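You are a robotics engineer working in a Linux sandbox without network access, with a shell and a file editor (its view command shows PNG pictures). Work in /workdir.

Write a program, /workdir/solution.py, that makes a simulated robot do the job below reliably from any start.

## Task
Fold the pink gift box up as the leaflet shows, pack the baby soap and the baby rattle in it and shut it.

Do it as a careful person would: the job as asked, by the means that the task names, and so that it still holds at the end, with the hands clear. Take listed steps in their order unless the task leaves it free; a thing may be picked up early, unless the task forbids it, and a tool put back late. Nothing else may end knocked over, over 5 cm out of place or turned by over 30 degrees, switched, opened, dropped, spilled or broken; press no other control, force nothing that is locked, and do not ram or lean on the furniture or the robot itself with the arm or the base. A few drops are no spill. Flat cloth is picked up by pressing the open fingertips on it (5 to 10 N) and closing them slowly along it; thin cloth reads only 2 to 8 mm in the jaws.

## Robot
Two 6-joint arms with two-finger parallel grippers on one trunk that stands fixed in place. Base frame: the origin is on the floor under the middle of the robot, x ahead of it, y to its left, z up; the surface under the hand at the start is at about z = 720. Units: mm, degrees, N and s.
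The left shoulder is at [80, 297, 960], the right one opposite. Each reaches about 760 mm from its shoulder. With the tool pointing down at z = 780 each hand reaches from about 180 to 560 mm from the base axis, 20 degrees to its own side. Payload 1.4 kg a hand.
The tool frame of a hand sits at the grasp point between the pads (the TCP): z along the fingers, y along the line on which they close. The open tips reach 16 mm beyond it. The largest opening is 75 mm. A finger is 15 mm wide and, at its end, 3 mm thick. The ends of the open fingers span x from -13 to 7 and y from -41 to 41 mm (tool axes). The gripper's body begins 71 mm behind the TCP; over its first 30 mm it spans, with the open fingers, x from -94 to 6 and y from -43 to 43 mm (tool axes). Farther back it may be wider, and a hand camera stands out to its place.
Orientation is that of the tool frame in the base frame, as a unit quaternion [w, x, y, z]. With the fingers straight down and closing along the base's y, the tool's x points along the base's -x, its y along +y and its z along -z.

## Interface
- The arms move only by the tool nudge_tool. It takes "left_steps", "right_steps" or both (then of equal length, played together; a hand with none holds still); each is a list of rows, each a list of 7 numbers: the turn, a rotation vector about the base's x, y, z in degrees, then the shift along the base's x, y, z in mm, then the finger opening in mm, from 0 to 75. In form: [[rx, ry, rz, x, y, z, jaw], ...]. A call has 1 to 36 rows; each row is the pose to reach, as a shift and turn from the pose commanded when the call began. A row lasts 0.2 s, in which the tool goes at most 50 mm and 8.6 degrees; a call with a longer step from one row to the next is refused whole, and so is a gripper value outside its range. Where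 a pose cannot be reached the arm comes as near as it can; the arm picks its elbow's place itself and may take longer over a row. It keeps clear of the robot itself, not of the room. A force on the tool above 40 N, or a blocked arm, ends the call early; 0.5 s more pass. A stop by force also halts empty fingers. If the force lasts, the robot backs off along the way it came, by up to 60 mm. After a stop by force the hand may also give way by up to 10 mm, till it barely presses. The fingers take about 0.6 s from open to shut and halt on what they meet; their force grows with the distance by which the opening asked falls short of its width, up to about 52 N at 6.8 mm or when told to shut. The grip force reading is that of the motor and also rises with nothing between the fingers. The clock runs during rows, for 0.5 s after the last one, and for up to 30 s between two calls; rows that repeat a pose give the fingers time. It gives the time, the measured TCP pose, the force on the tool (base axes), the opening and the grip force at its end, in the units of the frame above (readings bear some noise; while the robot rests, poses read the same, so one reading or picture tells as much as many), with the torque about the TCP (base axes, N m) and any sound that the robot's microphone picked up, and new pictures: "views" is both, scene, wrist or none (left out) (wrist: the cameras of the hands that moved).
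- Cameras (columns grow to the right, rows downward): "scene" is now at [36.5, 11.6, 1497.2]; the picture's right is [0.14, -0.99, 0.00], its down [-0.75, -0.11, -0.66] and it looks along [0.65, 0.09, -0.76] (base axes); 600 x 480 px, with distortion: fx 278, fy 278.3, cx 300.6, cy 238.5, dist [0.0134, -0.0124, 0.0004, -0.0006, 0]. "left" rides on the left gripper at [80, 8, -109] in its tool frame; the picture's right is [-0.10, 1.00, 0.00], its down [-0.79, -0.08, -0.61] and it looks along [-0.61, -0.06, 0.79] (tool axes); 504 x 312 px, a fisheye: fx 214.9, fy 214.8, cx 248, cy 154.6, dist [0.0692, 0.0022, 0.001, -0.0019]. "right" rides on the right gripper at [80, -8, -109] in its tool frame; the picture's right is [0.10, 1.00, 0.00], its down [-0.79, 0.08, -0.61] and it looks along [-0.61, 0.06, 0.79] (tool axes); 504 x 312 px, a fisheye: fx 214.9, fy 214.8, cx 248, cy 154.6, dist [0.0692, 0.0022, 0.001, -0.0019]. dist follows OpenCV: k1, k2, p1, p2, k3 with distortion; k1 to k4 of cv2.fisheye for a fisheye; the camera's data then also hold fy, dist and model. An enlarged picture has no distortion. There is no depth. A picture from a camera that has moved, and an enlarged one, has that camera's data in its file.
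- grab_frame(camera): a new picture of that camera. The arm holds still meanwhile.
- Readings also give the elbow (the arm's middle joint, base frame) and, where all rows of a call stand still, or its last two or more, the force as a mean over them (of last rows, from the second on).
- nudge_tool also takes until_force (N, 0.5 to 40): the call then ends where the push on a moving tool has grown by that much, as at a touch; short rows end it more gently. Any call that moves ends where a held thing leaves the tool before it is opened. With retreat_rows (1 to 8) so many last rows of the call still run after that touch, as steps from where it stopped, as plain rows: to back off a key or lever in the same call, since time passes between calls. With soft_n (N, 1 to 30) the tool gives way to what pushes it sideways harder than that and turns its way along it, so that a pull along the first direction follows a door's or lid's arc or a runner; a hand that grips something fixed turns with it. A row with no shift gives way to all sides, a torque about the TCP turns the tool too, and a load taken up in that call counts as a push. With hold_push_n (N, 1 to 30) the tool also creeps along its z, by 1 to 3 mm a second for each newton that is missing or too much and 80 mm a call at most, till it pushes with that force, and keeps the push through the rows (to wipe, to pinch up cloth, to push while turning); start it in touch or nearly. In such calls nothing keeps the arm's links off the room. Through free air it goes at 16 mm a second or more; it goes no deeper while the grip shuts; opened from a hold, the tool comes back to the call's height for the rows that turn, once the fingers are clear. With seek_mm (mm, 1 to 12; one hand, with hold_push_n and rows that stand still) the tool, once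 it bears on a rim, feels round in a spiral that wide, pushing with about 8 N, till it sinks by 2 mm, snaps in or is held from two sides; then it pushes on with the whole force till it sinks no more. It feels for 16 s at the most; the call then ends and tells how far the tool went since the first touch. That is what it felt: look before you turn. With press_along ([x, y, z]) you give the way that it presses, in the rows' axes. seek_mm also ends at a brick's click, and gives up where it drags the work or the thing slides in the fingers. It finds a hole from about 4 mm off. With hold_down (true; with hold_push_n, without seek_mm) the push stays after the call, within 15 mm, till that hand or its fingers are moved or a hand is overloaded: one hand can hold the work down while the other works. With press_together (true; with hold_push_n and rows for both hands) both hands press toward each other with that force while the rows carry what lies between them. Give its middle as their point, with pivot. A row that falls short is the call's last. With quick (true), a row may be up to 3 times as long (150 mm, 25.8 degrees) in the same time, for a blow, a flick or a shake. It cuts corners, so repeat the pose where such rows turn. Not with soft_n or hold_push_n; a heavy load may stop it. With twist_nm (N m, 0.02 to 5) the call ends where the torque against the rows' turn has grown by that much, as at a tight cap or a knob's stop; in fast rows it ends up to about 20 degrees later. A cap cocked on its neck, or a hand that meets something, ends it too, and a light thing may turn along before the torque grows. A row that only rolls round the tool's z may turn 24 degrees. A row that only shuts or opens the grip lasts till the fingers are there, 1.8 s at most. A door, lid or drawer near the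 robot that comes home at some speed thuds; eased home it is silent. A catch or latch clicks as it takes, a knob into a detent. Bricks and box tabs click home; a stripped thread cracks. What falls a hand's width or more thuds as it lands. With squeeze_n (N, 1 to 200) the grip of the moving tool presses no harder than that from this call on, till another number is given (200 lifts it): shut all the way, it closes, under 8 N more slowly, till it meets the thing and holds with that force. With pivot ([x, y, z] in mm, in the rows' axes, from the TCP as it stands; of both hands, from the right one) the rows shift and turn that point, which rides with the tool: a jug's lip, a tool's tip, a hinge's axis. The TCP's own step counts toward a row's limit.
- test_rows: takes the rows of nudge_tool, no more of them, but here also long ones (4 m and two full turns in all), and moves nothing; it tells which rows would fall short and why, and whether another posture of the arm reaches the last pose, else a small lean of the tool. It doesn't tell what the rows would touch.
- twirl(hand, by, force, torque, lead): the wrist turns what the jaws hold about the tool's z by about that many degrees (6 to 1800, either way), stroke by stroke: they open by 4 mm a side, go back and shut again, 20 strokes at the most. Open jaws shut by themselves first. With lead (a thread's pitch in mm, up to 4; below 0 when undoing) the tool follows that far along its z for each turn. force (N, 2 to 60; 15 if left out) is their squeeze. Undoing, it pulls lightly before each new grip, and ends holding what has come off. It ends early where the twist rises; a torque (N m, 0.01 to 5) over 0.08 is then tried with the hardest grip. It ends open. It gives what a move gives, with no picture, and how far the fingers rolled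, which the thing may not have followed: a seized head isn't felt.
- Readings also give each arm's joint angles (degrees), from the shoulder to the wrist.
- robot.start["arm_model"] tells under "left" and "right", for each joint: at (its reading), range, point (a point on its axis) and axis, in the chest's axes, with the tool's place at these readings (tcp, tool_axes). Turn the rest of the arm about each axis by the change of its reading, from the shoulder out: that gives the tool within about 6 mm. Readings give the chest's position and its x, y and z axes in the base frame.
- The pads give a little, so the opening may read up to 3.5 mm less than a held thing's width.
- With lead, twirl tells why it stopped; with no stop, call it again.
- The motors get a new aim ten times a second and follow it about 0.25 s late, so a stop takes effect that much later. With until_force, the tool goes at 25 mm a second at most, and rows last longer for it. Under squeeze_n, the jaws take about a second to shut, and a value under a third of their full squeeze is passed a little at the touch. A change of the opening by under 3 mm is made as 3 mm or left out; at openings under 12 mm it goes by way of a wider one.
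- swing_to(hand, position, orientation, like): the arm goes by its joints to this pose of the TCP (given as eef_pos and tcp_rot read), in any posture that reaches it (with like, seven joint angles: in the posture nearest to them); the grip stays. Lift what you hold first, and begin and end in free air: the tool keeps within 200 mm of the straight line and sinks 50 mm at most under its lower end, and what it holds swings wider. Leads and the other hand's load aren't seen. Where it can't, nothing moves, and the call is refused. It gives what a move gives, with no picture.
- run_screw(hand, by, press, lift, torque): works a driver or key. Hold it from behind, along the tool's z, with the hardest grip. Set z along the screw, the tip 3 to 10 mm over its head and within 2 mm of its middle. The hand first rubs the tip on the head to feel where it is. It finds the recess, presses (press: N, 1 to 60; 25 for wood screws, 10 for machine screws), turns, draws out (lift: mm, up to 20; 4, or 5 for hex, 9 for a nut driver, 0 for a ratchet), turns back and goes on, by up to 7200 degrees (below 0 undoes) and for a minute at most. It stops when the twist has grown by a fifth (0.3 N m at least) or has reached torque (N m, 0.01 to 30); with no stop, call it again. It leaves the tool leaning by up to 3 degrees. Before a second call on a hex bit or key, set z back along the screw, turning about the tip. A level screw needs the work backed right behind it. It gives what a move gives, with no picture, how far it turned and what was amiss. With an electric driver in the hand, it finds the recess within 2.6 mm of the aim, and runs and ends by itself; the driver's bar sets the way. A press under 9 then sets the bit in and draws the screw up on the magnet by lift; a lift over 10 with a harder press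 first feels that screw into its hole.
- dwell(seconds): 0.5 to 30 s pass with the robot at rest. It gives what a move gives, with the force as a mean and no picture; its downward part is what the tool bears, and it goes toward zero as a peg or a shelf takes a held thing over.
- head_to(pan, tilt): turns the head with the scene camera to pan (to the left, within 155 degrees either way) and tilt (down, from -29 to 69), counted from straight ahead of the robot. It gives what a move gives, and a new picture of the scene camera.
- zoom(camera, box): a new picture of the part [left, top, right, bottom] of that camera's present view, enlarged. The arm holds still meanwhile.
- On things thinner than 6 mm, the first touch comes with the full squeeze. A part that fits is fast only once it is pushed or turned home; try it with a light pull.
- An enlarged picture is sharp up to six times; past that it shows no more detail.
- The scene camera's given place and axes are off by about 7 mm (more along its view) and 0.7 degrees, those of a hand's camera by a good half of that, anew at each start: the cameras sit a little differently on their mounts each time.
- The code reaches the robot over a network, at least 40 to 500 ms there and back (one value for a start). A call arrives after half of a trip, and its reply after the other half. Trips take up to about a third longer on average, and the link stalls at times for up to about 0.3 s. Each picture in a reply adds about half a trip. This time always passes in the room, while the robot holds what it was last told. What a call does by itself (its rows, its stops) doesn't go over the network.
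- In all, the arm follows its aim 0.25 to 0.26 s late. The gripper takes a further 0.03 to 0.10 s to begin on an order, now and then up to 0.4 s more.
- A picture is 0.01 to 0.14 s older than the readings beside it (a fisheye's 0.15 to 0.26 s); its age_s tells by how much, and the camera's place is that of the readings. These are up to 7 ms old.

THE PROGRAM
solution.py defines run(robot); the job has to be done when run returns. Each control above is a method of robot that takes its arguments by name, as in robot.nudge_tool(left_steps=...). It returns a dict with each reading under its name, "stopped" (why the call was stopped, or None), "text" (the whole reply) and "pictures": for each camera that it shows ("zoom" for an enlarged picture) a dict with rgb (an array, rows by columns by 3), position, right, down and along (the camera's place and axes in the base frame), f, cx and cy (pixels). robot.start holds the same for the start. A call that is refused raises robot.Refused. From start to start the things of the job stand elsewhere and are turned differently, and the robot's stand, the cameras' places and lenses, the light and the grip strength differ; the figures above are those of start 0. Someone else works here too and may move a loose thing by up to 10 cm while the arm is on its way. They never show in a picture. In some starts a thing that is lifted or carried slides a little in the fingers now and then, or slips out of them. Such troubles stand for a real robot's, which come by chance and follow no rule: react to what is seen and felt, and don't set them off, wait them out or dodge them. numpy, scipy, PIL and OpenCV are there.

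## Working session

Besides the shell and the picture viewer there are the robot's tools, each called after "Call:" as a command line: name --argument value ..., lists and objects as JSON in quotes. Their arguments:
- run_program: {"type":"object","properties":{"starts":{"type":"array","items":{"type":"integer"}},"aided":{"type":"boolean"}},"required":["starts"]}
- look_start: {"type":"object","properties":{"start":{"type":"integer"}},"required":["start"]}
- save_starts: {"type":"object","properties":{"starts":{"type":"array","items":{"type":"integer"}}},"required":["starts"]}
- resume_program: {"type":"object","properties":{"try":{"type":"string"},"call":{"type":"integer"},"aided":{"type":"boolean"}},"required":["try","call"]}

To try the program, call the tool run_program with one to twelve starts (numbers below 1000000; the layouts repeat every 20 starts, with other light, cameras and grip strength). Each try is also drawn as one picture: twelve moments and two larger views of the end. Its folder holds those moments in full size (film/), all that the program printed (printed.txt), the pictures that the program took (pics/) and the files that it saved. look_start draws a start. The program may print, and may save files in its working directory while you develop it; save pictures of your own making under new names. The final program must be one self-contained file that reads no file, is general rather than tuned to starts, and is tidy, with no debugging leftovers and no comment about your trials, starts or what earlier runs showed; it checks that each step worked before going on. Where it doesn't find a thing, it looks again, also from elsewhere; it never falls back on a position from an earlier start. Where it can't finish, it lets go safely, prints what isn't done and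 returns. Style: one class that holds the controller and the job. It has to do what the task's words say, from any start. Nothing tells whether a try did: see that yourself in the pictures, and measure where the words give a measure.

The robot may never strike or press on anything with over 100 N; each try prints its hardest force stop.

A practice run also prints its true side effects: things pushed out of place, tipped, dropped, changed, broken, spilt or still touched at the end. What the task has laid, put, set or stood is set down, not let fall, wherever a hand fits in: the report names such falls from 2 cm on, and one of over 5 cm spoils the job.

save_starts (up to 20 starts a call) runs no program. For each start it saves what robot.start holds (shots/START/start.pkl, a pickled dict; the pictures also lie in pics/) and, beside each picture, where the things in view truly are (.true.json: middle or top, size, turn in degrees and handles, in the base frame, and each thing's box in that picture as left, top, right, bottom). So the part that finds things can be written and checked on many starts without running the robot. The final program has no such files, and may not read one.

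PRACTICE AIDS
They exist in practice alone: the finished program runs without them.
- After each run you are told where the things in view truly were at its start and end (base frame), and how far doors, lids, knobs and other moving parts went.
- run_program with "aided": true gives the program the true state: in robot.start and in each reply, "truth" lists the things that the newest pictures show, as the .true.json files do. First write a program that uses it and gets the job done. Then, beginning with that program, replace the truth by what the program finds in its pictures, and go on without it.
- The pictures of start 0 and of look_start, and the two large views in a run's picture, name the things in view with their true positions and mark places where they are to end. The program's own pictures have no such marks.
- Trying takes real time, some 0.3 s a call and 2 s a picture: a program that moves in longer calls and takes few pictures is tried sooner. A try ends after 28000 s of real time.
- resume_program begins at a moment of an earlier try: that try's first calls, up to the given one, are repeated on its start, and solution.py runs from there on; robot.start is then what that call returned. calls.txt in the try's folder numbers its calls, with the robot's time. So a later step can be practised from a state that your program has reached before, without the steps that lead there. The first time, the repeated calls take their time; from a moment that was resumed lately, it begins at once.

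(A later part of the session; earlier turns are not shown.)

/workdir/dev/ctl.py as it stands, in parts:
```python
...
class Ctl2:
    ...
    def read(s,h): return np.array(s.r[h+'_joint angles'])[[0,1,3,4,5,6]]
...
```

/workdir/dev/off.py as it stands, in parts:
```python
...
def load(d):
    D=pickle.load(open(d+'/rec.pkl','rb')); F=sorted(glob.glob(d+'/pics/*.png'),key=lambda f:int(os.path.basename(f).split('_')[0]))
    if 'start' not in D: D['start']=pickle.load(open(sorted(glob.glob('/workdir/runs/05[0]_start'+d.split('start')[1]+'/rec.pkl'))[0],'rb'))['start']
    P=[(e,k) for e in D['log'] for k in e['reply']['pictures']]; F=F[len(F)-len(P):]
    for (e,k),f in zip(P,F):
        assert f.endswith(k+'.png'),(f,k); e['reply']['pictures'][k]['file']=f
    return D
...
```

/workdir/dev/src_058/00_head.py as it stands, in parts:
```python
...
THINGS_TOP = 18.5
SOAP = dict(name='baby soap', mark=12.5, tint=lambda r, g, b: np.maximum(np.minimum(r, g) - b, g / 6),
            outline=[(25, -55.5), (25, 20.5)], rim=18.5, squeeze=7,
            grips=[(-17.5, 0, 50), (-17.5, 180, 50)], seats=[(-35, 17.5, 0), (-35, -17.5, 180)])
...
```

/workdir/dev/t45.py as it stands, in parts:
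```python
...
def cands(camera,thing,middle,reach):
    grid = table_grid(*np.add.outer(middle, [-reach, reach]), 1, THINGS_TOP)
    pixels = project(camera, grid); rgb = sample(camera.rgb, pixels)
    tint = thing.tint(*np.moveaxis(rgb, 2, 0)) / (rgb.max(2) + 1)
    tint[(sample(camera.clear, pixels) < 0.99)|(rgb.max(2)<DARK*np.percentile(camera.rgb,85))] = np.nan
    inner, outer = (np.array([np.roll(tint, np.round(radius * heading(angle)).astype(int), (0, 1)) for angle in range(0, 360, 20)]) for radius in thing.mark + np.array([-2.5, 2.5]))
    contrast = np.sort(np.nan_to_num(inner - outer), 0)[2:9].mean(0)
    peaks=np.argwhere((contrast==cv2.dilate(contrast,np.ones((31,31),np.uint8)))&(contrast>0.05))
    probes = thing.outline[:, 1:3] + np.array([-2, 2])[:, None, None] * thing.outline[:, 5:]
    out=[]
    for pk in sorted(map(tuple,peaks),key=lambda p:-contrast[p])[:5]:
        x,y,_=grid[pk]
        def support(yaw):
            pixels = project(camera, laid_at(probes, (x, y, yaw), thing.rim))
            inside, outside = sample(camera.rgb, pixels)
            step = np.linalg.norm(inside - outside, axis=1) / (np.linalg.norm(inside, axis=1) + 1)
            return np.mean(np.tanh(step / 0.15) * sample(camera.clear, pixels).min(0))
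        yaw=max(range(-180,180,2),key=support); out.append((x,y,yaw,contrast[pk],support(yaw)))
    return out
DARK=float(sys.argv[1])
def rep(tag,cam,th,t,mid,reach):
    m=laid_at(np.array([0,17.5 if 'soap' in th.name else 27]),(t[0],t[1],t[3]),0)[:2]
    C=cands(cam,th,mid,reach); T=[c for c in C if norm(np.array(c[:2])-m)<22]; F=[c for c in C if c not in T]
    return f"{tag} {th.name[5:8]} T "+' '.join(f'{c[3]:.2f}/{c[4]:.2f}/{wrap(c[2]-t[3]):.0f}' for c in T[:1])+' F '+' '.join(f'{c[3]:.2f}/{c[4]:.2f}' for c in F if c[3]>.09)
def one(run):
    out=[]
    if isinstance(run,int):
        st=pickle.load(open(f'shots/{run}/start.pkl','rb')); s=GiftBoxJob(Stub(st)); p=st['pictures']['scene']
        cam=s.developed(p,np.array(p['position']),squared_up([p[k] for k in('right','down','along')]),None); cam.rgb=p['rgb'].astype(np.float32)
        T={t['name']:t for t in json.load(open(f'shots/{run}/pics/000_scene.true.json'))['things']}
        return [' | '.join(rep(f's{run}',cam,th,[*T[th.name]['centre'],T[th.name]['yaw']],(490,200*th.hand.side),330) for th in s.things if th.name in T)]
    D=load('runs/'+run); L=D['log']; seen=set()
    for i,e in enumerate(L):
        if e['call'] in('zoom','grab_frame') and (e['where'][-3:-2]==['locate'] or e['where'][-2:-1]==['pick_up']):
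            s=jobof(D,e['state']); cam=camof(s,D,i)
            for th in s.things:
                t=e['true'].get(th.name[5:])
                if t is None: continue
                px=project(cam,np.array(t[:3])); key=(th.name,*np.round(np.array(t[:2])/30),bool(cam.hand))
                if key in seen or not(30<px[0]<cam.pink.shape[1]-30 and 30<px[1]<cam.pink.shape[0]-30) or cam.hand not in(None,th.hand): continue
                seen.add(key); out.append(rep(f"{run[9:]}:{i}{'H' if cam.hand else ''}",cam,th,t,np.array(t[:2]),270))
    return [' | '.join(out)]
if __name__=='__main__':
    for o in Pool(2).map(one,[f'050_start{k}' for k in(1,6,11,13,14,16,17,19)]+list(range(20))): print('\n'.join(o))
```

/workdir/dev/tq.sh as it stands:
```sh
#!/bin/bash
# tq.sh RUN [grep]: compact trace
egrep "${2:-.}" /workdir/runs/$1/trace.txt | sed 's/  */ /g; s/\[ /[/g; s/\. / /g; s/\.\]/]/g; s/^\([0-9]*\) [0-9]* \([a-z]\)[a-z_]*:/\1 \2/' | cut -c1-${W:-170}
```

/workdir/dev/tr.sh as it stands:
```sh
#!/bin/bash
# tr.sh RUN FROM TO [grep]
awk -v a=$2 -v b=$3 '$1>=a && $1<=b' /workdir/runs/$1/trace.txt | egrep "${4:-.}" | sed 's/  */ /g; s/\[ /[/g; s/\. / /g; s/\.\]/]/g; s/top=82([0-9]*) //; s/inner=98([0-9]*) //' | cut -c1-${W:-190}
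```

```bash
cd /workdir
python3 - <<'E'
s=open('dev/t45.py').read()
s=s.replace("DARK=float(sys.argv[1])","DARK=0; FL=float(sys.argv[1]); SOAP['tint']=lambda r,g,b:np.maximum(np.minimum(r,g)-b,g*FL)")
s=s[:s.index("    return f\"{tag}")]+"    return [(tag,th.name[5:8],T[0][3] if T else 0,T[0][4] if T else 0,max([(c[3],c[4]) for c in F],default=(0,0)))]\n"+s[s.index('def one('):]
s=s.replace("out.append(rep(","out.extend(rep(").replace("return [' | '.join(out)]","return out").replace("(contrast>0.05)","(contrast>0.02)")
s=s[:s.index("if __name__")]+'''if __name__=='__main__':
    R=sum(Pool(2).map(one,[os.path.basename(r) for r in glob.glob('runs/05[09]_start*') if r!='runs/050_start6']),[])
    for n in('soa','rat'):
        Q=[r for r in R if r[1]==n]; print(n,len(Q),'lowest true',[(r[0],round(float(r[2]),2),round(float(r[3]),2)) for r in sorted(Q,key=lambda r:r[2])[:7]])
        print('   highest false',[(r[0],round(float(r[4][0]),2),round(float(r[4][1]),2)) for r in sorted(Q,key=lambda r:-r[4][0])[:7]])
'''
open('dev/t47.py','w').write(s)
E
for f in 0.167 0.08 0; do OMP_NUM_THREADS=1 python3 dev/t47.py $f; done
```

```text
soa 73 lowest true [('35:45H', 0.12, 0.88), ('28:782H', 0.17, 0.84), ('13:763H', 0.18, 0.9), ('28:40', 0.19, 0.84), ('16:819H', 0.2, 0.77), ('25:696H', 0.2, 0.88), ('20:757H', 0.21, 0.87)]
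   highest false [('11:40', 0.11, 0.42), ('30:749H', 0.07, 0.34), ('17:45H', 0.07, 0.48), ('16:819H', 0.07, 0.37), ('13:45H', 0.06, 0.39), ('22:45H', 0.05, 0.41), ('11:45H', 0.05, 0.58)]
rat 74 lowest true [('35:141H', 0.0, 0.0), ('25:723H', 0.22, 0.7), ('1:748H', 0.22, 0.71), ('22:832H', 0.23, 0.69), ('22:70H', 0.23, 0.69), ('22:90H', 0.23, 0.71), ('25:70H', 0.23, 0.73)]
   highest false [('35:141H', 0.17, 0.63), ('16:843H', 0.02, 0.35), ('25:723H', 0.02, 0.33), ('32:65', 0.0, 0.0), ('32:70H', 0.0, 0.0), ('32:89', 0.0, 0.0), ('32:865H', 0.0, 0.0)]
soa 73 lowest true [('35:45H', 0.19, 0.88), ('25:696H', 0.21, 0.9), ('26:772H', 0.22, 0.85), ('20:757H', 0.22, 0.89), ('1:40', 0.23, 0.93), ('32:838H', 0.23, 0.88), ('26:45H', 0.23, 0.85)]
   highest false [('11:40', 0.11, 0.42), ('30:749H', 0.09, 0.33), ('16:819H', 0.08, 0.35), ('17:45H', 0.08, 0.47), ('13:45H', 0.06, 0.38), ('22:45H', 0.06, 0.42), ('1:45H', 0.06, 0.32)]
rat 74 lowest true [('35:141H', 0.0, 0.0), ('25:723H', 0.22, 0.7), ('1:748H', 0.22, 0.71), ('22:832H', 0.23, 0.69), ('22:70H', 0.23, 0.69), ('22:90H', 0.23, 0.71), ('25:70H', 0.23, 0.73)]
   highest false [('35:141H', 0.17, 0.63), ('16:843H', 0.02, 0.35), ('25:723H', 0.02, 0.33), ('32:65', 0.0, 0.0), ('32:70H', 0.0, 0.0), ('32:89', 0.0, 0.0), ('32:865H', 0.0, 0.0)]
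soa 73 lowest true [('35:45H', 0.2, 0.88), ('25:696H', 0.21, 0.9), ('26:772H', 0.22, 0.85), ('20:757H', 0.22, 0.89), ('1:40', 0.23, 0.93), ('32:838H', 0.23, 0.88), ('26:45H', 0.23, 0.85)]
   highest false [('11:40', 0.11, 0.42), ('30:749H', 0.09, 0.33), ('16:819H', 0.08, 0.36), ('17:45H', 0.08, 0.46), ('13:45H', 0.07, 0.37), ('22:45H', 0.06, 0.42), ('16:885', 0.06, 0.68)]
rat 74 lowest true [('35:141H', 0.0, 0.0), ('25:723H', 0.22, 0.7), ('1:748H', 0.22, 0.71), ('22:832H', 0.23, 0.69), ('22:70H', 0.23, 0.69), ('22:90H', 0.23, 0.71), ('25:70H', 0.23, 0.73)]
   highest false [('35:141H', 0.17, 0.63), ('16:843H', 0.02, 0.35), ('25:723H', 0.02, 0.33), ('32:65', 0.0, 0.0), ('32:70H', 0.0, 0.0), ('32:89', 0.0, 0.0), ('32:865H', 0.0, 0.0)]
```

```bash
cd /workdir && sed -i 's/np.maximum(np.minimum(r, g) - b, g \/ 6)/np.maximum(np.minimum(r, g) - b, 0)/' src/00_head.py; W=165 dev/tr.sh 059_start38 694 728 | cut -d' ' -f1,3-; echo; W=165 dev/tr.sh 059_start30 700 740 'lift_lid|raise_back|LOOK' | cut -d' ' -f1,3-
```

```text
694 fold_up:1036 r [-3 199 83][-3 275 82] j75 g0 F[2 0 -2] [376 37 180] 
695 fold_wings_and_flap:1581 r [81 420 205][83 497 206] j75 g0 F[-4 2 2] [376 37 180] 
697 fold_back:1585 [1] err [2.1 1.4 -0.2] eBR=87(80) 
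698 clamp_front:1246 l [3 -81 84][4 -46 84] j35 g0 F[5 -2 -1] [376 37 180] 
701 clamp_front:1246 [1] err [2.2 1.3 -0.2] eBR=87(80) 
702 clamp_front:1247 l [7 -78 22][7 -42 22] j35 g0 F[0 0 1] [376 37 180] 
703 clamp_front:1248 l [5 -64 21][5 -54 21] j9 g37 F[1 0 5] [376 34 179] inner=91.6 
704 clamp_front:1249 l [4 -65 21][4 -55 21] j9 g37 F[-1 0 13] [376 34 179] 
705 lift_lid:1211 r [11 258 65][11 295 47] j40 g0 F[-1 1 1] [376 34 179] 
708 lift_lid:1211 [1] err [1.8 0.9 0.5] eBR=87(80) 
709 lift_lid:1213 r [4 248 20][4 251 18] j2 g28 F[-1 2 3] [376 34 179] flap=61.5 
710 lift_lid:1214 r [2 168 153][2 171 154] j2 g28 F[6 4 -2] [376 34 180] 2 lid=36.1 eBR=81.3 flap=46.7 front=90.4 top=89.6 inner=91 
711 lift_lid:1216 r [-4 222 129][-5 256 125] j33 g0 F[0 -1 -2] [376 34 180] lid=13.6 flap=59 front=89.5 
712 lift_lid:1217 r [1 286 140][1 291 138] j4 g0 F[4 -1 0] [376 34 180] back=5.7 
715 lift_lid:1218 [1] err [2.2 0.8 -0.1] back=5(6) lid=14(14) eBR=87(82) 
716 raise_back:1235 r [3 277 78][4 280 73] j4 g0 F[3 -2 1] [376 34 180] 
717 raise_back:1237 r [4 229 30][4 232 25] j4 g0 F[-2 3 -3] [376 34 180] 
718 raise_back:1238 r [3 127 130][3 130 126] j4 g0 F[-3 2 -2] [376 34 180] 1 back=24.7 lid=57.5 eBR=82.2 front=90.4 
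719 raise_back:1240 r [4 36 140][4 39 136] j4 g0 F[4 3 4] [376 34 180] 1 lid=81.8 eBL=137.4 wL=104.1 eBR=140.3 wR=102.4 
720 raise_back:1241 [376 35 180] 1 eBL=138 wL=105.2 eBR=140.9 wR=103.5 
721 raise_back:1242 r [0 194 81][0 197 76] j4 g0 F[5 -2 2] [376 35 180] back=19.1 lid=44 wL=93.2 eBR=81.6 front=89.5 wR=90.1 
722 unclamp:1253 l [4 -83 20][4 -46 20] j36 g0 F[-1 0 1] [376 35 180] top=88.3 
723 unclamp:1254 l [0 -83 92][-1 -46 92] j36 g0 F[0 0 -2] [376 35 180] eBL=83.8 
724 fold_back:1592 l [89 -422 205][87 -346 205] j75 g0 F[-3 -1 1] [376 35 180] 
725 fold_back:1593 r [82 413 204][82 489 203] j74 g0 F[0 -1 -3] [376 35 180] 
728 fold_back:1594 [1] err [2.3 0.6 -0 ] back=17(19) lid=47(44) eBR=87(82) 
728 RuntimeError('the back wall has not come up') ['fold_back:1596']

701 clamp_front:1246 [1] err [-1.2 -2.7 0.3] 
710 carry_tray:974 [1] err [-1 -1.9 0.3] 
714 clamp_front:1246 [1] err [-1 -2.1 0.3] 
718 lift_lid:1211 r [7 258 64][6 292 48] j36 g0 F[1 1 1] [377 40 -180] 
721 lift_lid:1211 [1] err [-1.1 -2.3 0.2] 
722 lift_lid:1213 r [4 247 20][4 251 19] j2 g26 F[0 1 3] [377 40 -180] flap=61.4 
723 lift_lid:1214 r [3 170 156][3 174 157] j2 g26 F[5 4 -1] [377 41 -180] 1 flap=54.1 lid=12.9 inner=93.5 top=87 eBL=85.6 front=90.4 eBR=86.6 
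724 lift_lid:1216 r [-4 221 129][-4 256 124] j34 g0 F[1 -1 -2] [377 41 -180] flap=62.9 lid=0.2 eBL=84.1 front=89.6 eBR=86.1 
725 lift_lid:1217 r [0 288 140][1 292 139] j3 g0 F[5 -1 -1] [377 41 -180] back=13.3 
728 lift_lid:1218 [1] err [-1 -2.7 0.4] back=13(13) lid=1(0) 
729 raise_back:1235 r [3 279 72][3 282 68] j3 g0 F[3 -2 2] [377 41 -180] 
730 raise_back:1237 r [5 232 23][5 234 20] j3 g0 F[-4 2 -4] [377 41 -180] 
731 raise_back:1238 r [2 151 116][2 153 112] j3 g0 F[-5 3 -2] [377 41 -180] 1 lid=9.3 back=47.2 front=90.4 eBR=87.2 
732 raise_back:1240 r [3 54 141][3 57 137] j3 g0 F[4 3 0] [377 41 -180] back=88.8 eBR=89.6 
733 raise_back:1241 [377 41 -180] lid=8.2 back=89.8 
734 raise_back:1242 r [1 202 60][1 204 57] j3 g0 F[3 -1 1] [377 42 -180] lid=0.7 back=43.5 front=89.7 eBR=87 
```

```bash
cd /workdir && python3 - <<'E'
import sys; sys.path.insert(0,'/workdir/dev')
from off import *
for run in sorted(glob.glob('runs/059_*')):
    L=pickle.load(open(run+'/rec.pkl','rb'))['log']; o=[]
    for step in('fold_front','fold_wings_and_flap','fold_back'):
        e=next((e for e in L if step in e['where']),None)
        if e: o.append(f"{step[5:9]} t{e['reply'].get('time_s',0):.0f} R{e['true']['right back ear']:.0f} L{e['true']['left back ear']:.0f}")
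    if o: print(run[-2:],' | '.join(o),'est',round(L[-1]['state']['angles']['right back ear']),round(L[-1]['state']['angles']['left back ear']))
E
dev/tq.sh 059_start38 'eBR=' | grep -o '^[0-9]* [0-9]* [a-z_]*\|eB[RL]=[0-9.()]*' | tr '\n' ' ' | sed 's/ \([0-9]* [0-9]* [a-z]\)/\n\1/g' | awk '$1>380 && $1<700' | cut -c1-80 | head -30 | paste - - -
```

```text
20 fron t816 R85 L84 | wing t992 R84 L83 | back t1260 R84 L83 est 86 85
22 fron t911 R91 L87 | wing t1017 R90 L86 | back t1261 R90 L86 est 93 89
23 fron t748 R87 L88 est 89 89
25 fron t944 R88 L84 | wing t1078 R87 L83 | back t1402 R87 L83 est 90 86
26 fron t952 R88 L88 | wing t1104 R87 L87 | back t1385 R87 L87 est 88 89
27 fron t945 R91 L87 est 93 88
28 fron t756 R82 L87 | wing t1060 R82 L87 | back t1281 R82 L86 est 87 88
30 fron t915 R86 L84 | wing t1020 R86 L84 | back t1261 R86 L84 est 87 85
32 fron t874 R88 L87 | wing t1140 R87 L86 | back t1386 R87 L86 est 89 88
36 fron t1304 R89 L88 est 90 89
38 fron t784 R81 L84 | wing t971 R81 L83 | back t1214 R80 L83 est 87 85
```

```bash
cd /workdir; wc -l src/*.py; cat src/00_head.py src/10_motion.py
```

```text
  443 src/00_head.py
  199 src/10_motion.py
  267 src/20_sight.py
  346 src/30_fold.py
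  157 src/40_pack.py
   84 src/45_shut.py
  176 src/50_job.py
 1672 total
"""Fold the pink gift box, pack the baby soap and the baby rattle in it, and shut it.

Units are mm, degrees and N. The box frame lies on the table under the middle of the box's base:
y points to the lid, x to the side called right, z up. A panel's angle is 0 flat and 90 folded up.
The arms are soft, so each pose comes with the force the hand is to exert there, and the joints are
told to lead by just what that force takes.
"""
from contextlib import suppress
from functools import cache
from itertools import product
from types import SimpleNamespace

import cv2
import numpy as np
from scipy.optimize import least_squares
from scipy.spatial import ConvexHull
from scipy.spatial.transform import Rotation

TABLE = 720.0
UP = np.array([0.0, 0.0, 1.0])
ZERO = np.zeros(3)
TIP = np.array([0.0, 0.0, 16.0])
DOWN = np.diag([-1.0, 1.0, -1.0])
OPEN = 75.0
TIP_GAP = 1.2
SPAN = OPEN + TIP_GAP
FINGERTIPS = np.array([[5.5, -39.5, 15.6], [5.5, 39.5, 15.6]])

# The arms, from the shoulder to the wrist.
JOINTS = [0, 1, 3, 4, 5, 6]
STIFFNESS = np.array([76, 76, 76, 9.2, 9.2, 9.2])       # N m / rad
GEAR_GIVE = np.array([0.04, 0.04, 0.04, 0.53, 0.53, 0.53])  # degrees / N m, hidden from the readings
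BACKLASH = np.array([0.15, 0.09, 0.01, 0.08, 0.05, 0.05])  # degrees, hidden likewise
FRICTION = np.array([0.27, 1.22, 0.85, 0.65, 0.67, 0.58])  # degrees by which a moving joint trails
MOST_LEAD = np.array([9, 9, 9, 23.5, 23.5, 23.5])       # beyond this an arm counts as blocked
SAG = np.array([0, 1.8, 1.8, 3.1, 3.8, 0]) / 1000       # degrees / mm of the hand's lever arm
LEAN = np.array([0, -0.8, 0])                           # degrees by which a shoulder usually leans
PARKING = np.array([290.0, 420.0, 940.0])               # where the left hand waits; the right one opposite
TRUNK = 185.0                                           # nothing of a hand fits nearer than this

# The part of the table that the chest hides from the scene camera.
UNDER_CHEST = np.array([[0, -500, TABLE], [212, -500, TABLE], [212, 500, TABLE], [0, 500, TABLE]])

# Poses from which each hand looks at the flat blank: x, y to its own side, height, yaw, roll, pitch.
SURVEY = [(330, 110, 190, -20, 0, 0), (400, 150, 100, 0, 40, 0), (360, 130, 110, 10, 58, 10),
          (390, 80, 110, -55, 20, 10), (340, 110, 120, -95, -25, 0), (370, 100, 100, -80, 25, 0),
          (440, 120, 90, -125, 0, 10), (330, 40, 90, -45, -15, 15), (340, 30, 100, 50, 15, 20),
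          (420, 60, 130, 15, -10, 25), (350, 190, 90, -30, 0, 0)]

# Where both hands can do all the folds: the x, y and turn of the box frame.
WORKPLACE = np.array([375.0, 40.0, 180.0])

# Panels that one hand folds while it pins down their neighbour with one finger:
# a point on the crease, the way out from it, the panel's length, and which finger pins.
FOLDS = {'inner': ((0, -123.2), (0, -1), 54.5, -1), 'flap': ((0, 242.6), (0, 1), 43.6, 1),
         'right side': ((86.5, -45), (1, 0), 53.3, 1), 'left side': ((-86.5, -45), (-1, 0), 53.3, -1),
         'right wing': ((82, 195), (1, 0), 45.3, -1), 'left wing': ((-82, 195), (-1, 0), 45.3, 1)}

# The angles at which the panels of the front wall and of the lid may be once a hand has been at them.
ROLLED = {'front': (0, 92), 'top': (0, 96), 'inner': (0, 112)}
RAISED = {'back': (0, 92), 'lid': (-4, 96)}

# The blank.
CARD = 3.0
PINK = 22.0

# The things to pack. Each has a round mark on its top, and its frame lies under the mark's middle.
# rim: the height of its outline; grips: how far along y, how turned and how wide; seats: x, y and turn in the box.
THINGS_TOP = 18.5
SOAP = dict(name='baby soap', mark=12.5, tint=lambda r, g, b: np.maximum(np.minimum(r, g) - b, 0),
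            outline=[(25, -55.5), (25, 20.5)], rim=18.5, squeeze=7,
            grips=[(-17.5, 0, 50), (-17.5, 180, 50)], seats=[(-35, 17.5, 0), (-35, -17.5, 180)])
RATTLE = dict(name='baby rattle', mark=17, tint=lambda r, g, b: np.minimum(r - g, 0),
              outline=[(7, -80), (7, -25), (18, -18), (26, 0), (18, 18)], rim=9, squeeze=14,
              grips=[(-48, 0, 14), (-48, 180, 14)] + [(0, yaw, 52) for yaw in (0, 180, 35, -35, 145, -145)],
              seats=[(40, -20, 200), (40, 29, -20)])


def sind(angle):
    return np.sin(np.radians(angle))


def cosd(angle):
    return np.cos(np.radians(angle))


def norm(vector):
    return float(np.linalg.norm(vector))


def unit(vector):
    return np.asarray(vector, float) / norm(vector)


def capped(vector, most):
    return vector / max(1, norm(vector) / most)


def wrap(angle, period=360):
    return (angle + period / 2) % period - period / 2


def turn(x=0.0, y=0.0, z=0.0):
    """The rotation matrix of a rotation vector."""
    return cv2.Rodrigues(np.radians([float(x), float(y), float(z)]))[0]


def turn_of(matrix):
    return np.degrees(Rotation.from_matrix(matrix).as_rotvec())


def squared_up(columns):
    left, _, right = np.linalg.svd(np.array(columns, float).T)
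    return left @ right


def tool_axes(closing, pointing=-UP):
    closing, pointing = unit(closing), unit(pointing)
    return np.column_stack([np.cross(closing, pointing), closing, pointing])


def way(p, R, jaw, force=ZERO, at=TIP):
    """A pose of the tool, its opening, and the force it exerts at the tool point `at`."""
    return SimpleNamespace(p=np.array(p, float), R=R, jaw=jaw,
                           force=np.array(force, float), at=np.array(at, float))


def vary(old, shift=ZERO, **changes):
    return way(**{**vars(old), 'p': old.p + shift, **changes})


def moved(pose, shift, yaw):
    R = turn(z=yaw)
    return vary(pose, p=R @ pose.p + shift, R=R @ pose.R, force=R @ pose.force)


def pitched(pose, angle):
    """The pose tipped about the line through the fingertips."""
    R = pose.R @ turn(y=angle)
    return vary(pose, (pose.R - R) @ TIP, R=R)


def pressing(spot, force, R=tool_axes([0, -1, 0]), jaw=4):
    """The fingertips bearing down on a spot of the flat card."""
    return way(np.r_[spot, CARD] - R @ TIP, R, jaw, -UP * force)


def straddle(name, inset, roll, width, lift=0.0, squeeze=0.0, pin=0.0, press=0.0):
    """One fingertip `inset` inside a crease, the other `width` farther out and raised by `roll`.

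    `pin` and `press` are the forces with which the inner and the outer one bear down.
    """
    crease, outward, _, finger = FOLDS[name]
    outward = np.array([*outward, 0])
    across = outward * cosd(roll) + UP * sind(roll)
    inner = np.r_[crease, CARD + 3 * max(0, sind(roll)) + lift] - outward * inset
    R = tool_axes(-finger * across, across * across[2] - UP)
    at = TIP + [0, finger * width / 2 * (pin - press) / max(pin + press, 1e-6), 0]
    return way(inner + across * width / 2 - R @ TIP, R, width - TIP_GAP - squeeze, -UP * (pin + press), at)


def width_to_edge(name, inset, roll, angle):
    """The width at which the outer finger of a straddle meets the edge of a panel at this angle."""
    return inset * cosd(roll) + FOLDS[name][2] * cosd(angle - roll) + CARD / 2 * (sind(angle - roll) - sind(roll))


def profile(tip, lean, width, force=(0, 0), squeeze=0.0, at=1, end=1):
    """A hand at the box's front (end 1) or back (-1) that leans outward, its lower fingertip at `tip`.

    `tip` and `force` are given as (inward, up). The force acts at the lower tip (at 1) or the upper (-1).
    """
    across = np.array([0, end * cosd(lean), sind(lean)])
    R = tool_axes(-end * across, [0, end * sind(lean), -cosd(lean)])
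    return way([0, end * tip[0], tip[1]] + across * width / 2 - R @ TIP, R, width - TIP_GAP - squeeze,
               [0, end * force[0], force[1]], TIP + [0, end * at * width / 2, 0])


def astride_front(height, width, squeeze=0.0):
    return profile((-63.3 - width / 2, height), 0, width, squeeze=squeeze)


def heading(angle):
    return np.array([cosd(angle), sind(angle)])


def along_panels(*panels):
    """Follow panels, each as (angle, length), out from the front or back crease of the base.

    Gives the point reached, the direction of the last panel and its inward normal, as (inward, up).
    """
    point, total = np.array([-66.7, CARD / 2]), 0
    for angle, length in panels:
        total += angle
        point = point + length * heading(180 - total)
    return point, heading(180 - total), heading(90 - total)


def hull(pose):
    """Points that enclose the fingers, body, camera and wrist of a hand."""
    side = pose.jaw / 2
    half = [(6, side + 3, 16), (-6, side + 3, 16), (6, side + 7, -12), (-33, side + 5, -17),
            (6, side + 21, -45), (-55, side + 12, -40), (-95, 20, -52), (6, 45, -71), (-95, 45, -71),
            (100, 22, -104), (100, 22, -132), (-74, 30, -160)]
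    return pose.p + np.array(half + [(x, -y, z) for x, y, z in half]) @ pose.R.T


def clearance(pose, points):
    """How near the points come to the hand or to its camera."""
    outer = hull(pose)
    on_camera = (outer - pose.p) @ pose.R[:, 0] > 50
    faces = ConvexHull(outer[~on_camera]).equations
    return min((points @ faces[:, :3].T + faces[:, 3]).max(1).min(initial=np.inf),
               np.linalg.norm(points - pose.p - pose.R @ [85, 0, -118], axis=1).min(initial=np.inf) - 24)


def forward(hand, q):
    """The tool's pose, and a point on and the direction of each joint's axis."""
    R, shift, points, axes = np.eye(3), ZERO, [], []
    for point, axis, angle in zip(hand.points, hand.axes, q - hand.home):
        points.append(R @ point + shift)
        axes.append(R @ axis)
        R = R @ turn(*axis * angle)
        shift = points[-1] - R @ point
    return R @ hand.tcp + shift, R @ hand.tool, np.array(points), np.array(axes)


def true_pose(hand, q, error=None):
    """Where the tool truly is at the readings q, by the joints' offsets and the shoulder's shift and lean."""
    offset, shift, lean = np.split(hand.error if error is None else error, [6, 9])
    p, R, points, axes = forward(hand, q)
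    lever = (np.cross(p - R @ [44, 0, 90] - points, -UP) * axes).sum(1)
    p, R = forward(hand, q + offset + SAG * lever)[:2]
    lean = turn(*LEAN + lean)
    return lean @ (p - points[0]) + points[0] + shift, lean @ R


def inverse(hand, pose, q):
    """The readings, near q, at which the tool truly is at the pose; None if out of reach."""
    for _ in range(40):
        p, R = true_pose(hand, q)
        error = np.r_[pose.p - p, 200 * np.radians(turn_of(pose.R @ R.T))]
        if norm(error) < 0.1:
            break
        p, R, points, axes = forward(hand, q)
        J = np.r_[np.cross(axes, p - points).T, 200 * axes.T]
        step = np.degrees(np.linalg.solve(J.T @ J + 50 * np.eye(6), J.T @ error))
        q = np.clip(q + step / max(1, abs(step).max() / 25), *hand.limits)
    return q if norm(error) < 1 else None


def mirrored(half):
    return half + [(-x, y) for x, y in half[::-1]]


def blank_panels():
    """Each panel's parent, a point on and the axis of its crease, its outline and its cut edges."""
    def panel(parent, pivot, axis, outline, cut):
        return SimpleNamespace(parent=parent, pivot=np.array([*pivot, CARD / 2]),
                               axis=np.array([*axis, 0.0]), outline=np.array(outline, float), cut=cut)

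    def flipped(outline, sx, sy=1):
        return np.array(outline) * [sx, sy]

    side = [(86.5, -63.6), (139.8, -63.6), (139.8, 63.6), (86.5, 63.6)]
    ear = [(90, 63.4), (90, 122.4), (128, 122.4), (138, 103), (138, 63.4)]
    inner = [(83.3, -126.6), (80.6, -177.7), (65, -177.7), (63.5, -180.7), (31.5, -180.7), (30, -177.7)]
    wing = [(82.3, 125.7), (91.9, 127.4), (101.2, 133.3), (109.8, 143.3), (118.4, 156.5), (127.3, 174.5),
            (127.3, 217.4), (82.3, 235.2)]
    panels = {
        'base': panel(None, (0, 0), (0, 0), mirrored([(86.5, -66.7), (86.5, 66.7)]), []),
        'front': panel('base', (0, -66.7), (-1, 0),
                       mirrored([(86.6, -66.7), (88.2, -72), (88.2, -119.9)]), [1, 3]),
        'top': panel('front', (0, -119.9), (-1, 0), mirrored([(83.6, -119.9), (83.3, -126.6)]), []),
        'inner': panel('top', (0, -126.6), (-1, 0), mirrored(inner), [0, 1, 3, 5, 7, 9, 10]),
        'back': panel('base', (0, 66.7), (1, 0), mirrored([(86.4, 66.7), (86.4, 119.8)]), [0, 2]),
        'lid': panel('back', (0, 119.8), (1, 0), mirrored([(82.3, 119.8), (82.3, 242.6)]), []),
        'flap': panel('lid', (0, 242.6), (1, 0), mirrored([(78, 242.6), (66.7, 286.2)]), [0, 1, 2]),
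    }
    for hand, sx in (('right', 1), ('left', -1)):
        panels[f'{hand} side'] = panel('base', (86.5 * sx, 0), (0, -sx), flipped(side, sx), [1])
        panels[f'{hand} wing'] = panel('lid', (82 * sx, 0), (0, -sx), flipped(wing, sx), range(7))
        for end, sy in (('front', -1), ('back', 1)):
            panels[f'{hand} {end} ear'] = panel(f'{hand} side', (0, 63.4 * sy), (sy, 0),
                                                flipped(ear, sx, sy), range(4))
    return panels


def rim(outline):
    """Points along an outline: the number of the edge, place, direction and outward direction."""
    starts, ends, found = outline, np.roll(outline, -1, 0), []
    sense = np.sign(np.sum(starts[:, 0] * ends[:, 1] - starts[:, 1] * ends[:, 0]))
    for edge, (start, end) in enumerate(zip(starts, ends)):
        along, count = unit(end - start), max(1, int(norm(end - start) / 4))
        found += [[edge, *(start + (end - start) * (k + 0.5) / count), *along, *(sense * along[::-1] * [1, -1])]
                  for k in range(count)]
    return np.array(found)


def blank_edges():
    """Points along the panels' edges: panel number, place, direction, outward direction, cut or crease.

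    An ear's lower edge is left out, since it looks just like the edge of the wall beside it.
    """
    return np.array([[number, *(row[1:3] - 0.4 * row[5:]), *row[3:], row[0] in panel.cut]
                     for number, (name, panel) in enumerate(PANELS.items()) for row in rim(panel.outline)
                     if row[0] or 'ear' not in name])


def blank_masks():
    """Each panel drawn into a picture of the flat blank, one pixel a millimetre."""
    masks = np.zeros((len(PANELS), 600, 600), np.uint8)
    for mask, panel in zip(masks, PANELS.values()):
        cv2.fillPoly(mask, [np.round(panel.outline + 300).astype(np.int32)], 1)
    return masks.astype(bool)


def lineage(name):
    return [name] + lineage(PANELS[name].parent) if name else []


PANELS = blank_panels()
EDGES = blank_edges()
MASKS = blank_masks()
MOVES = np.array([[crease in lineage(name) for crease in PANELS] for name in PANELS])


def panel_frames(place, angles):
    """For each panel R and t that take a point of the flat blank to R @ point + t in the base frame."""
    frames = {None: (turn(z=place[2]), np.array([*place[:2], TABLE]))}
    for name, panel in PANELS.items():
        R, t = frames[panel.parent]
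        fold = turn(*panel.axis * angles[name])
        frames[name] = R @ fold, R @ (panel.pivot - fold @ panel.pivot) + t
< truncated lines 343-359 >
...es on the table at this x, y and turn, in the base frame."""
    return points @ turn(z=place[2])[:, :2].T + [*place[:2], TABLE + height]


def first_hit(frames, eye, points):
    """Where the rays from the eye meet the card first: 1 at the points, infinite if they miss."""
    origins = np.einsum('ni,nij->nj', eye - frames[1], frames[0])[:, None]
    rays = (points - eye) @ frames[0]
    far = (CARD * (origins[..., 2] > CARD / 2) - origins[..., 2]) / (rays[..., 2] + 1e-9)
    cell = np.clip(origins + far[..., None] * rays + 300.5, 0, 599).astype(int)
    hit = MASKS[np.arange(len(PANELS))[:, None], cell[..., 1], cell[..., 0]] & (far > 0)
    return np.where(hit, far, np.inf).min(0)


def project(camera, points):
    x, y, z = np.moveaxis((points - camera.p) @ camera.R, -1, 0)
    lens = camera.lens
    if lens.get('model') == 'fisheye':
        radius = np.hypot(x, y) + 1e-9
        angle = np.arctan2(radius, z)
        scale = angle * np.polyval([*lens['dist'][::-1], 1], angle ** 2) / radius
    else:
        k1, k2 = lens.get('dist', [0, 0])[:2]
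        z = np.maximum(z, 1)
        scale = np.polyval([k2, k1, 1], np.minimum((x ** 2 + y ** 2) / z ** 2, 3)) / z
    return np.stack([lens['cx'] + lens['f'] * scale * x,
                     lens['cy'] + lens.get('fy', lens['f']) * scale * y], -1)


def sample(image, pixels, outside=0):
    """The image's values at an array of rows of pixel places."""
    return cv2.remap(image, pixels.astype(np.float32), None, cv2.INTER_LINEAR, borderValue=outside)


def table_grid(x_range, y_range, step, height=0.0):
    x, y = np.meshgrid(np.arange(*x_range, step), np.arange(*y_range, step), indexing='ij')
    return np.stack([x, y, np.full(x.shape, TABLE + height)], -1)


def pink_covered(camera, frames):
    """How many more pink pixels than others lie within the box's silhouette."""
    shape = np.zeros(camera.pink.shape, np.uint8)
    for points in corners(frames):
        cv2.fillPoly(shape, [np.round(4 * project(camera, points)).astype(np.int32)], 1, shift=2)
    covered = shape > 0
    return np.clip(camera.pink[covered] / PINK - 1, -1, 1) @ camera.clear[covered]


def visible_edges(camera, frames, wanted=slice(None)):
    """Cut edges and outlines in view: their points, panel numbers, pixels and outward normals there."""
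    edges = EDGES[wanted]
    number = edges[:, 0].astype(int)
    R, t = frames[0][number], frames[1][number]
    upper = np.einsum('ni,ni->n', camera.p - t, R[:, :, 2]) > CARD / 2
    points = np.einsum('nij,nj->ni', R, np.c_[edges[:, 1:3], CARD * upper]) + t
    along, out = (np.einsum('nij,nj->ni', R[:, :, :2], edges[:, k:k + 2]) for k in (3, 5))
    across = np.cross(along, points - camera.p)
    across *= (np.sign((across * out).sum(1)) / np.linalg.norm(across, axis=1))[:, None]
    pixels = project(camera, points)
    normals = (project(camera, points + along) - pixels)[:, ::-1] * [1, -1]
    normals /= np.linalg.norm(normals, axis=1)[:, None] + 1e-9
    normals *= np.sign(((project(camera, points + across) - pixels) * normals).sum(1))[:, None]
    seen = first_hit(frames, camera.p, points) > 1 - 4 / np.linalg.norm(points - camera.p, axis=1)
    seen &= (edges[:, 7] > 0) | np.isinf(first_hit(frames, camera.p, points + 2 * across))
    seen &= sample(camera.clear, pixels[None])[0] > 0.99
    return points[seen], number[seen], pixels[seen], normals[seen]


def edge_support(camera, frames, wanted):
    """How many of the wanted edge points have pink inside and less of it outside, less those that don't."""
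    _, _, pixels, normals = visible_edges(camera, frames, wanted)
    if not len(pixels):
        return 0.0
    pink = sample(camera.pink, pixels[:, None] + normals[:, None] * np.arange(-3, 3.1)[:, None])
    fall = (pink[:, :-3] - pink[:, 3:]).max(1)
    return float(np.sum(np.clip(fall / 20, 0, 1) * (pink.max(1) > 20) - 0.4))


def match_edges(camera, frames, reach):
    """Look across each edge, up to `reach` pixels, for the place where the pink ends."""
    points, number, pixels, normals = visible_edges(camera, frames)
    if not len(points):
        return points, number, pixels, normals, np.zeros(0, bool)
    steps = np.arange(-reach - 1.5, reach + 1.6, 0.5)
    probes = pixels[:, None] + normals[:, None] * steps[:, None]
    pink = sample(camera.pink, probes)
    fall = (pink[:, :-4] - pink[:, 4:]) * (sample(camera.clear, probes)[:, 2:-2] > 0.99)
    steps = steps[2:-2]
    best = np.clip((fall * (1 - 0.5 * (steps / (reach + 1)) ** 2)).argmax(1), 1, len(steps) - 2)
    before, peak, after = (fall[np.arange(len(best)), best + k] for k in (-1, 0, 1))
    shift = steps[best] + np.clip((before - after) / np.minimum(before - 2 * peak + after, -1e-6), -2, 2) / 4
    return points, number, pixels + normals * shift[:, None], normals, (peak > 10) & (before * after > 0)


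class GiftBoxJob:
    """The controller of both arms, what it knows of the table, and the steps of the job."""

    def __init__(self, robot):
        self.robot = robot
        self.reply = robot.start
        self.left, self.right = self.hands = self.new_hand('left', 1), self.new_hand('right', -1)
        self.head_turn, self.head_shift = np.eye(3), ZERO
        self.place = None
        self.angles = dict.fromkeys(PANELS, 0.0)
        self.unsure = {}
        self.things = [SimpleNamespace(**{**thing, 'outline': rim(np.array(mirrored(thing['outline']), float))},
                                       hand=hand, place=None) for thing, hand in zip((SOAP, RATTLE), self.hands)]
        self.heard = ''

    # Moving the arms

    def new_hand(self, name, side):
        model, chest = self.robot.start['arm_model'][name], np.array([0, 0, 960.0])
        home, limits, points, axes = (np.array(model[key], float)[JOINTS]
                                      for key in ('at', 'range', 'point', 'axis'))
        hand = SimpleNamespace(
            name=name, side=side, home=home, limits=limits.T + [[1], [-1]], points=points + chest,
            axes=axes / np.linalg.norm(axes, axis=1)[:, None], tcp=model['tcp'] + chest,
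            tool=squared_up(model['tool_axes']), error=np.zeros(12), lag=np.zeros(6),
            q=home, sent=home, aim=(home, OPEN), adrift=True, loaded=False, views=[], tips=[])
        p, R = forward(hand, home)[:2]
        picture = self.robot.start['pictures'][name]
        hand.mount = hand.given_mount = (
            R.T @ (picture['position'] - p),
            R.T @ squared_up([picture[key] for key in ('right', 'down', 'along')]))
        hand.way = way(*true_pose(hand, home), OPEN)
        return hand

    def readings(self, hand):
        return np.array(self.reply[hand.name + '_joint angles'])[JOINTS]

    def opening(self, hand):
        return self.reply[hand.name + '_opening']

    def felt_joints(self, hand):
        """The readings, less what the gears give under load."""
        q = self.readings(hand)
        lead = hand.sent - q
        torque = np.radians(lead - np.clip(lead, -FRICTION, FRICTION)) * STIFFNESS
        return q - GEAR_GIVE * torque - BACKLASH * np.clip(lead / FRICTION, -1, 1)

    def felt_pose(self, hand):
        return true_pose(hand, self.felt_joints(hand))

    @staticmethod
    def joints_for(hand, pose, q):
        """The readings for a pose; at the end of a joint's range the hand tips about its fingertips."""
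        for pitch in sorted(range(-21, 22, 3), key=abs):
            found = inverse(hand, pitched(pose, pitch), q)
            if found is not None:
                return found
        raise RuntimeError(f'the {hand.name} hand cannot reach {np.round(pose.p)}')

    def line(self, hand, poses, speed=6, turning=4):
        """Straight stretches through the poses, at so many mm and degrees a row."""
        q, start, path = hand.q, hand.way, []
        for end in poses:
            change = turn_of(end.R @ start.R.T)
            count = int(np.ceil(max(1, norm(end.p - start.p) / speed, norm(change) / turning,
                                    norm(end.force - start.force) / 4, abs(end.jaw - start.jaw) / 20)))
            for k in np.arange(1, count + 1) / count:
                blend = {key: value + (vars(end)[key] - value) * k for key, value in vars(start).items()}
                pose = way(**{**blend, 'R': turn(*change * k) @ start.R})
                q = self.joints_for(hand, pose, q)
                path.append((q, pose))
            start = end
        return path

    @staticmethod
    def command(hand, q, pose):
        """What to tell the joints so that they get to q against their friction and exert the force."""
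        p, R, points, axes = forward(hand, q)
        lead = np.degrees(np.cross(axes, p + R @ pose.at - points) @ pose.force / 1000 / STIFFNESS)
        hand.lag = np.clip(hand.lag + 12 * (q - hand.q), -FRICTION, FRICTION)
        hand.q, hand.way = q, pose
        hand.aim = q + hand.lag * (1 + BACKLASH / FRICTION) + lead / max(1, abs(lead / MOST_LEAD).max()), pose.jaw
        return hand.aim

    def short_rows(self, aims):
        """The aims, with more put between them wherever a row would be too long."""
        hands = [hand for hand in self.hands if hand.name in aims[0]]
        last, rows = {hand.name: hand.sent for hand in hands}, []
        for aim in aims:
            count = 1
            for hand in hands:
                start, end = forward(hand, last[hand.name]), forward(hand, aim[hand.name][0])
                count = max(count, norm(end[0] - start[0]) / 45, norm(turn_of(end[1] @ start[1].T)) / 7.8)
            count = int(np.ceil(count))
            rows += [{name: (last[name] + (q - last[name]) * k / count, jaw)
                      for name, (q, jaw) in aim.items()} for k in range(1, count + 1)]
            last = {name: q for name, (q, _) in aim.items()}
        return rows

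    def send(self, rows, options):
        steps = {}
        for hand in self.hands:
            if hand.name in rows[0]:
                p0, R0 = forward(hand, hand.sent)[:2]
                steps[hand.name + '_steps'] = listed = []
                for hand.sent, jaw in (row[hand.name] for row in rows):
                    p, R = forward(hand, hand.sent)[:2]
                    listed.append(np.r_[turn_of(R @ R0.T), p - p0, np.clip(jaw, 0, OPEN)].tolist())
        self.reply = self.robot.nudge_tool(**steps, **options)
        self.heard += str(self.reply.get('heard') or '')

    def play(self, *paths, **options):
        """Run paths, each given as (hand, path), side by side; go on after a harmless stop."""
        aims = {hand.name: [self.command(hand, *step) for step in path] for hand, path in paths}
        todo = [{name: steps[min(k, len(steps) - 1)] for name, steps in aims.items()}
                for k in range(max(map(len, aims.values())))]
        stops = 0
        while todo:
            rows = self.short_rows(todo)
            self.send(rows[:36], options)
            todo, stopped = rows[36:], self.reply['stopped']
            if not stopped and 'out of reach' not in self.reply['text']:
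                continue
            for hand in self.hands:
                hand.sent, hand.adrift = self.readings(hand), True
            stops += 1
            harmless = any(cause in (stopped or '') for cause in ('held thing', 'blocked'))
            if stops > 3 or not harmless or any(hand.loaded for hand in self.hands):
                raise RuntimeError(stopped or 'a hand fell short of its way')
            row = int(stopped.split('row ')[1].split()[0])
            if stops > 1 and row == len(rows) and 'blocked' in stopped:
                return
            todo = [{**{hand.name: hand.aim for hand in self.hands}, **aim} for aim in rows[row - 1:]]
        for hand, _ in paths:
            if not hand.way.force.any() and norm(self.shortfall(hand)) > 30:
                hand.sent, hand.adrift = self.readings(hand), True

    def go(self, hand, poses, speed=6, turning=4, **options):
        self.play((hand, self.line(hand, poses, speed, turning)), **options)

    def set_jaw(self, hand, jaw, rows=2, **options):
        """Open or shut the fingers of a hand that stands still."""
        self.go(hand, [vary(hand.way, jaw=jaw)] * rows, **options)

    def placed(self, pose, place=None):
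        """A pose of the box frame, or of another frame on the table, in the base frame."""
        x, y, yaw = self.place if place is None else place
        return moved(pose, (x, y, TABLE), yaw)

    def work(self, hand, poses, speed=6, turning=4, **options):
        """Go through poses of the box frame."""
        self.go(hand, [self.placed(pose) for pose in poses], speed, turning, **options)

    def together(self, left_poses, right_poses, speed=6, turning=4):
        """Both hands go through poses of the box frame at once."""
        self.play(*[(hand, self.line(hand, map(self.placed, poses), speed, turning))
                    for hand, poses in zip(self.hands, (left_poses, right_poses))])

    def fingertip(self, hand, finger):
        """Where the tip of the finger on the tool's plus or minus y side is in the box frame."""
        p, R = self.felt_pose(hand)
        tip = p + R @ (TIP + [0, finger * (self.opening(hand) + TIP_GAP) / 2, 0])
        return (tip - [*self.place[:2], TABLE]) @ turn(z=self.place[2])

    def shortfall(self, hand):
        """How far the fingertips have stayed behind where they are to be."""
        p, R = self.felt_pose(hand)
        return hand.way.p - p + (hand.way.R - R) @ TIP

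    @staticmethod
    def can_reach(hand, poses, obstacles):
        return all(hull(pose)[:, 0].min() > TRUNK and inverse(hand, pose, hand.home) is not None
                   and clearance(pose, obstacles) > 3 for pose in poses)

    def wait(self, seconds):
        self.reply = self.robot.dwell(seconds=seconds)
        self.heard += str(self.reply.get('heard') or '')

    def swing(self, hand, pose):
        """Go by the joints through free air; after a stop, first pin down the commanded pose anew."""
        if hand.adrift:
            p, R = forward(hand, hand.sent)[:2]
            self.reply = self.robot.swing_to(
                hand=hand.name, position=p.tolist(), like=np.insert(hand.sent, 2, 0).tolist(),
                orientation=np.roll(Rotation.from_matrix(R).as_quat(), 1).tolist())
            hand.adrift = False
        q = self.joints_for(hand, pose, hand.home)
        count = int(np.ceil(max(1, abs(q - hand.q).max() / 5)))
        floor, path = min(hull(end)[:, 2].min() for end in (hand.way, pose)), []
        for step in np.linspace(hand.q, q, count + 1)[1:]:
            between = way(*true_pose(hand, step), pose.jaw)
            sunk = floor - hull(between)[:, 2].min()
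            raised = inverse(hand, vary(between, UP * sunk), step) if sunk > 1 else None
            path.append((step if raised is None else raised, pose))
        self.play((hand, path))

    def park(self, hand):
        self.swing(hand, way(PARKING * [1, hand.side, 1], DOWN, OPEN))
```

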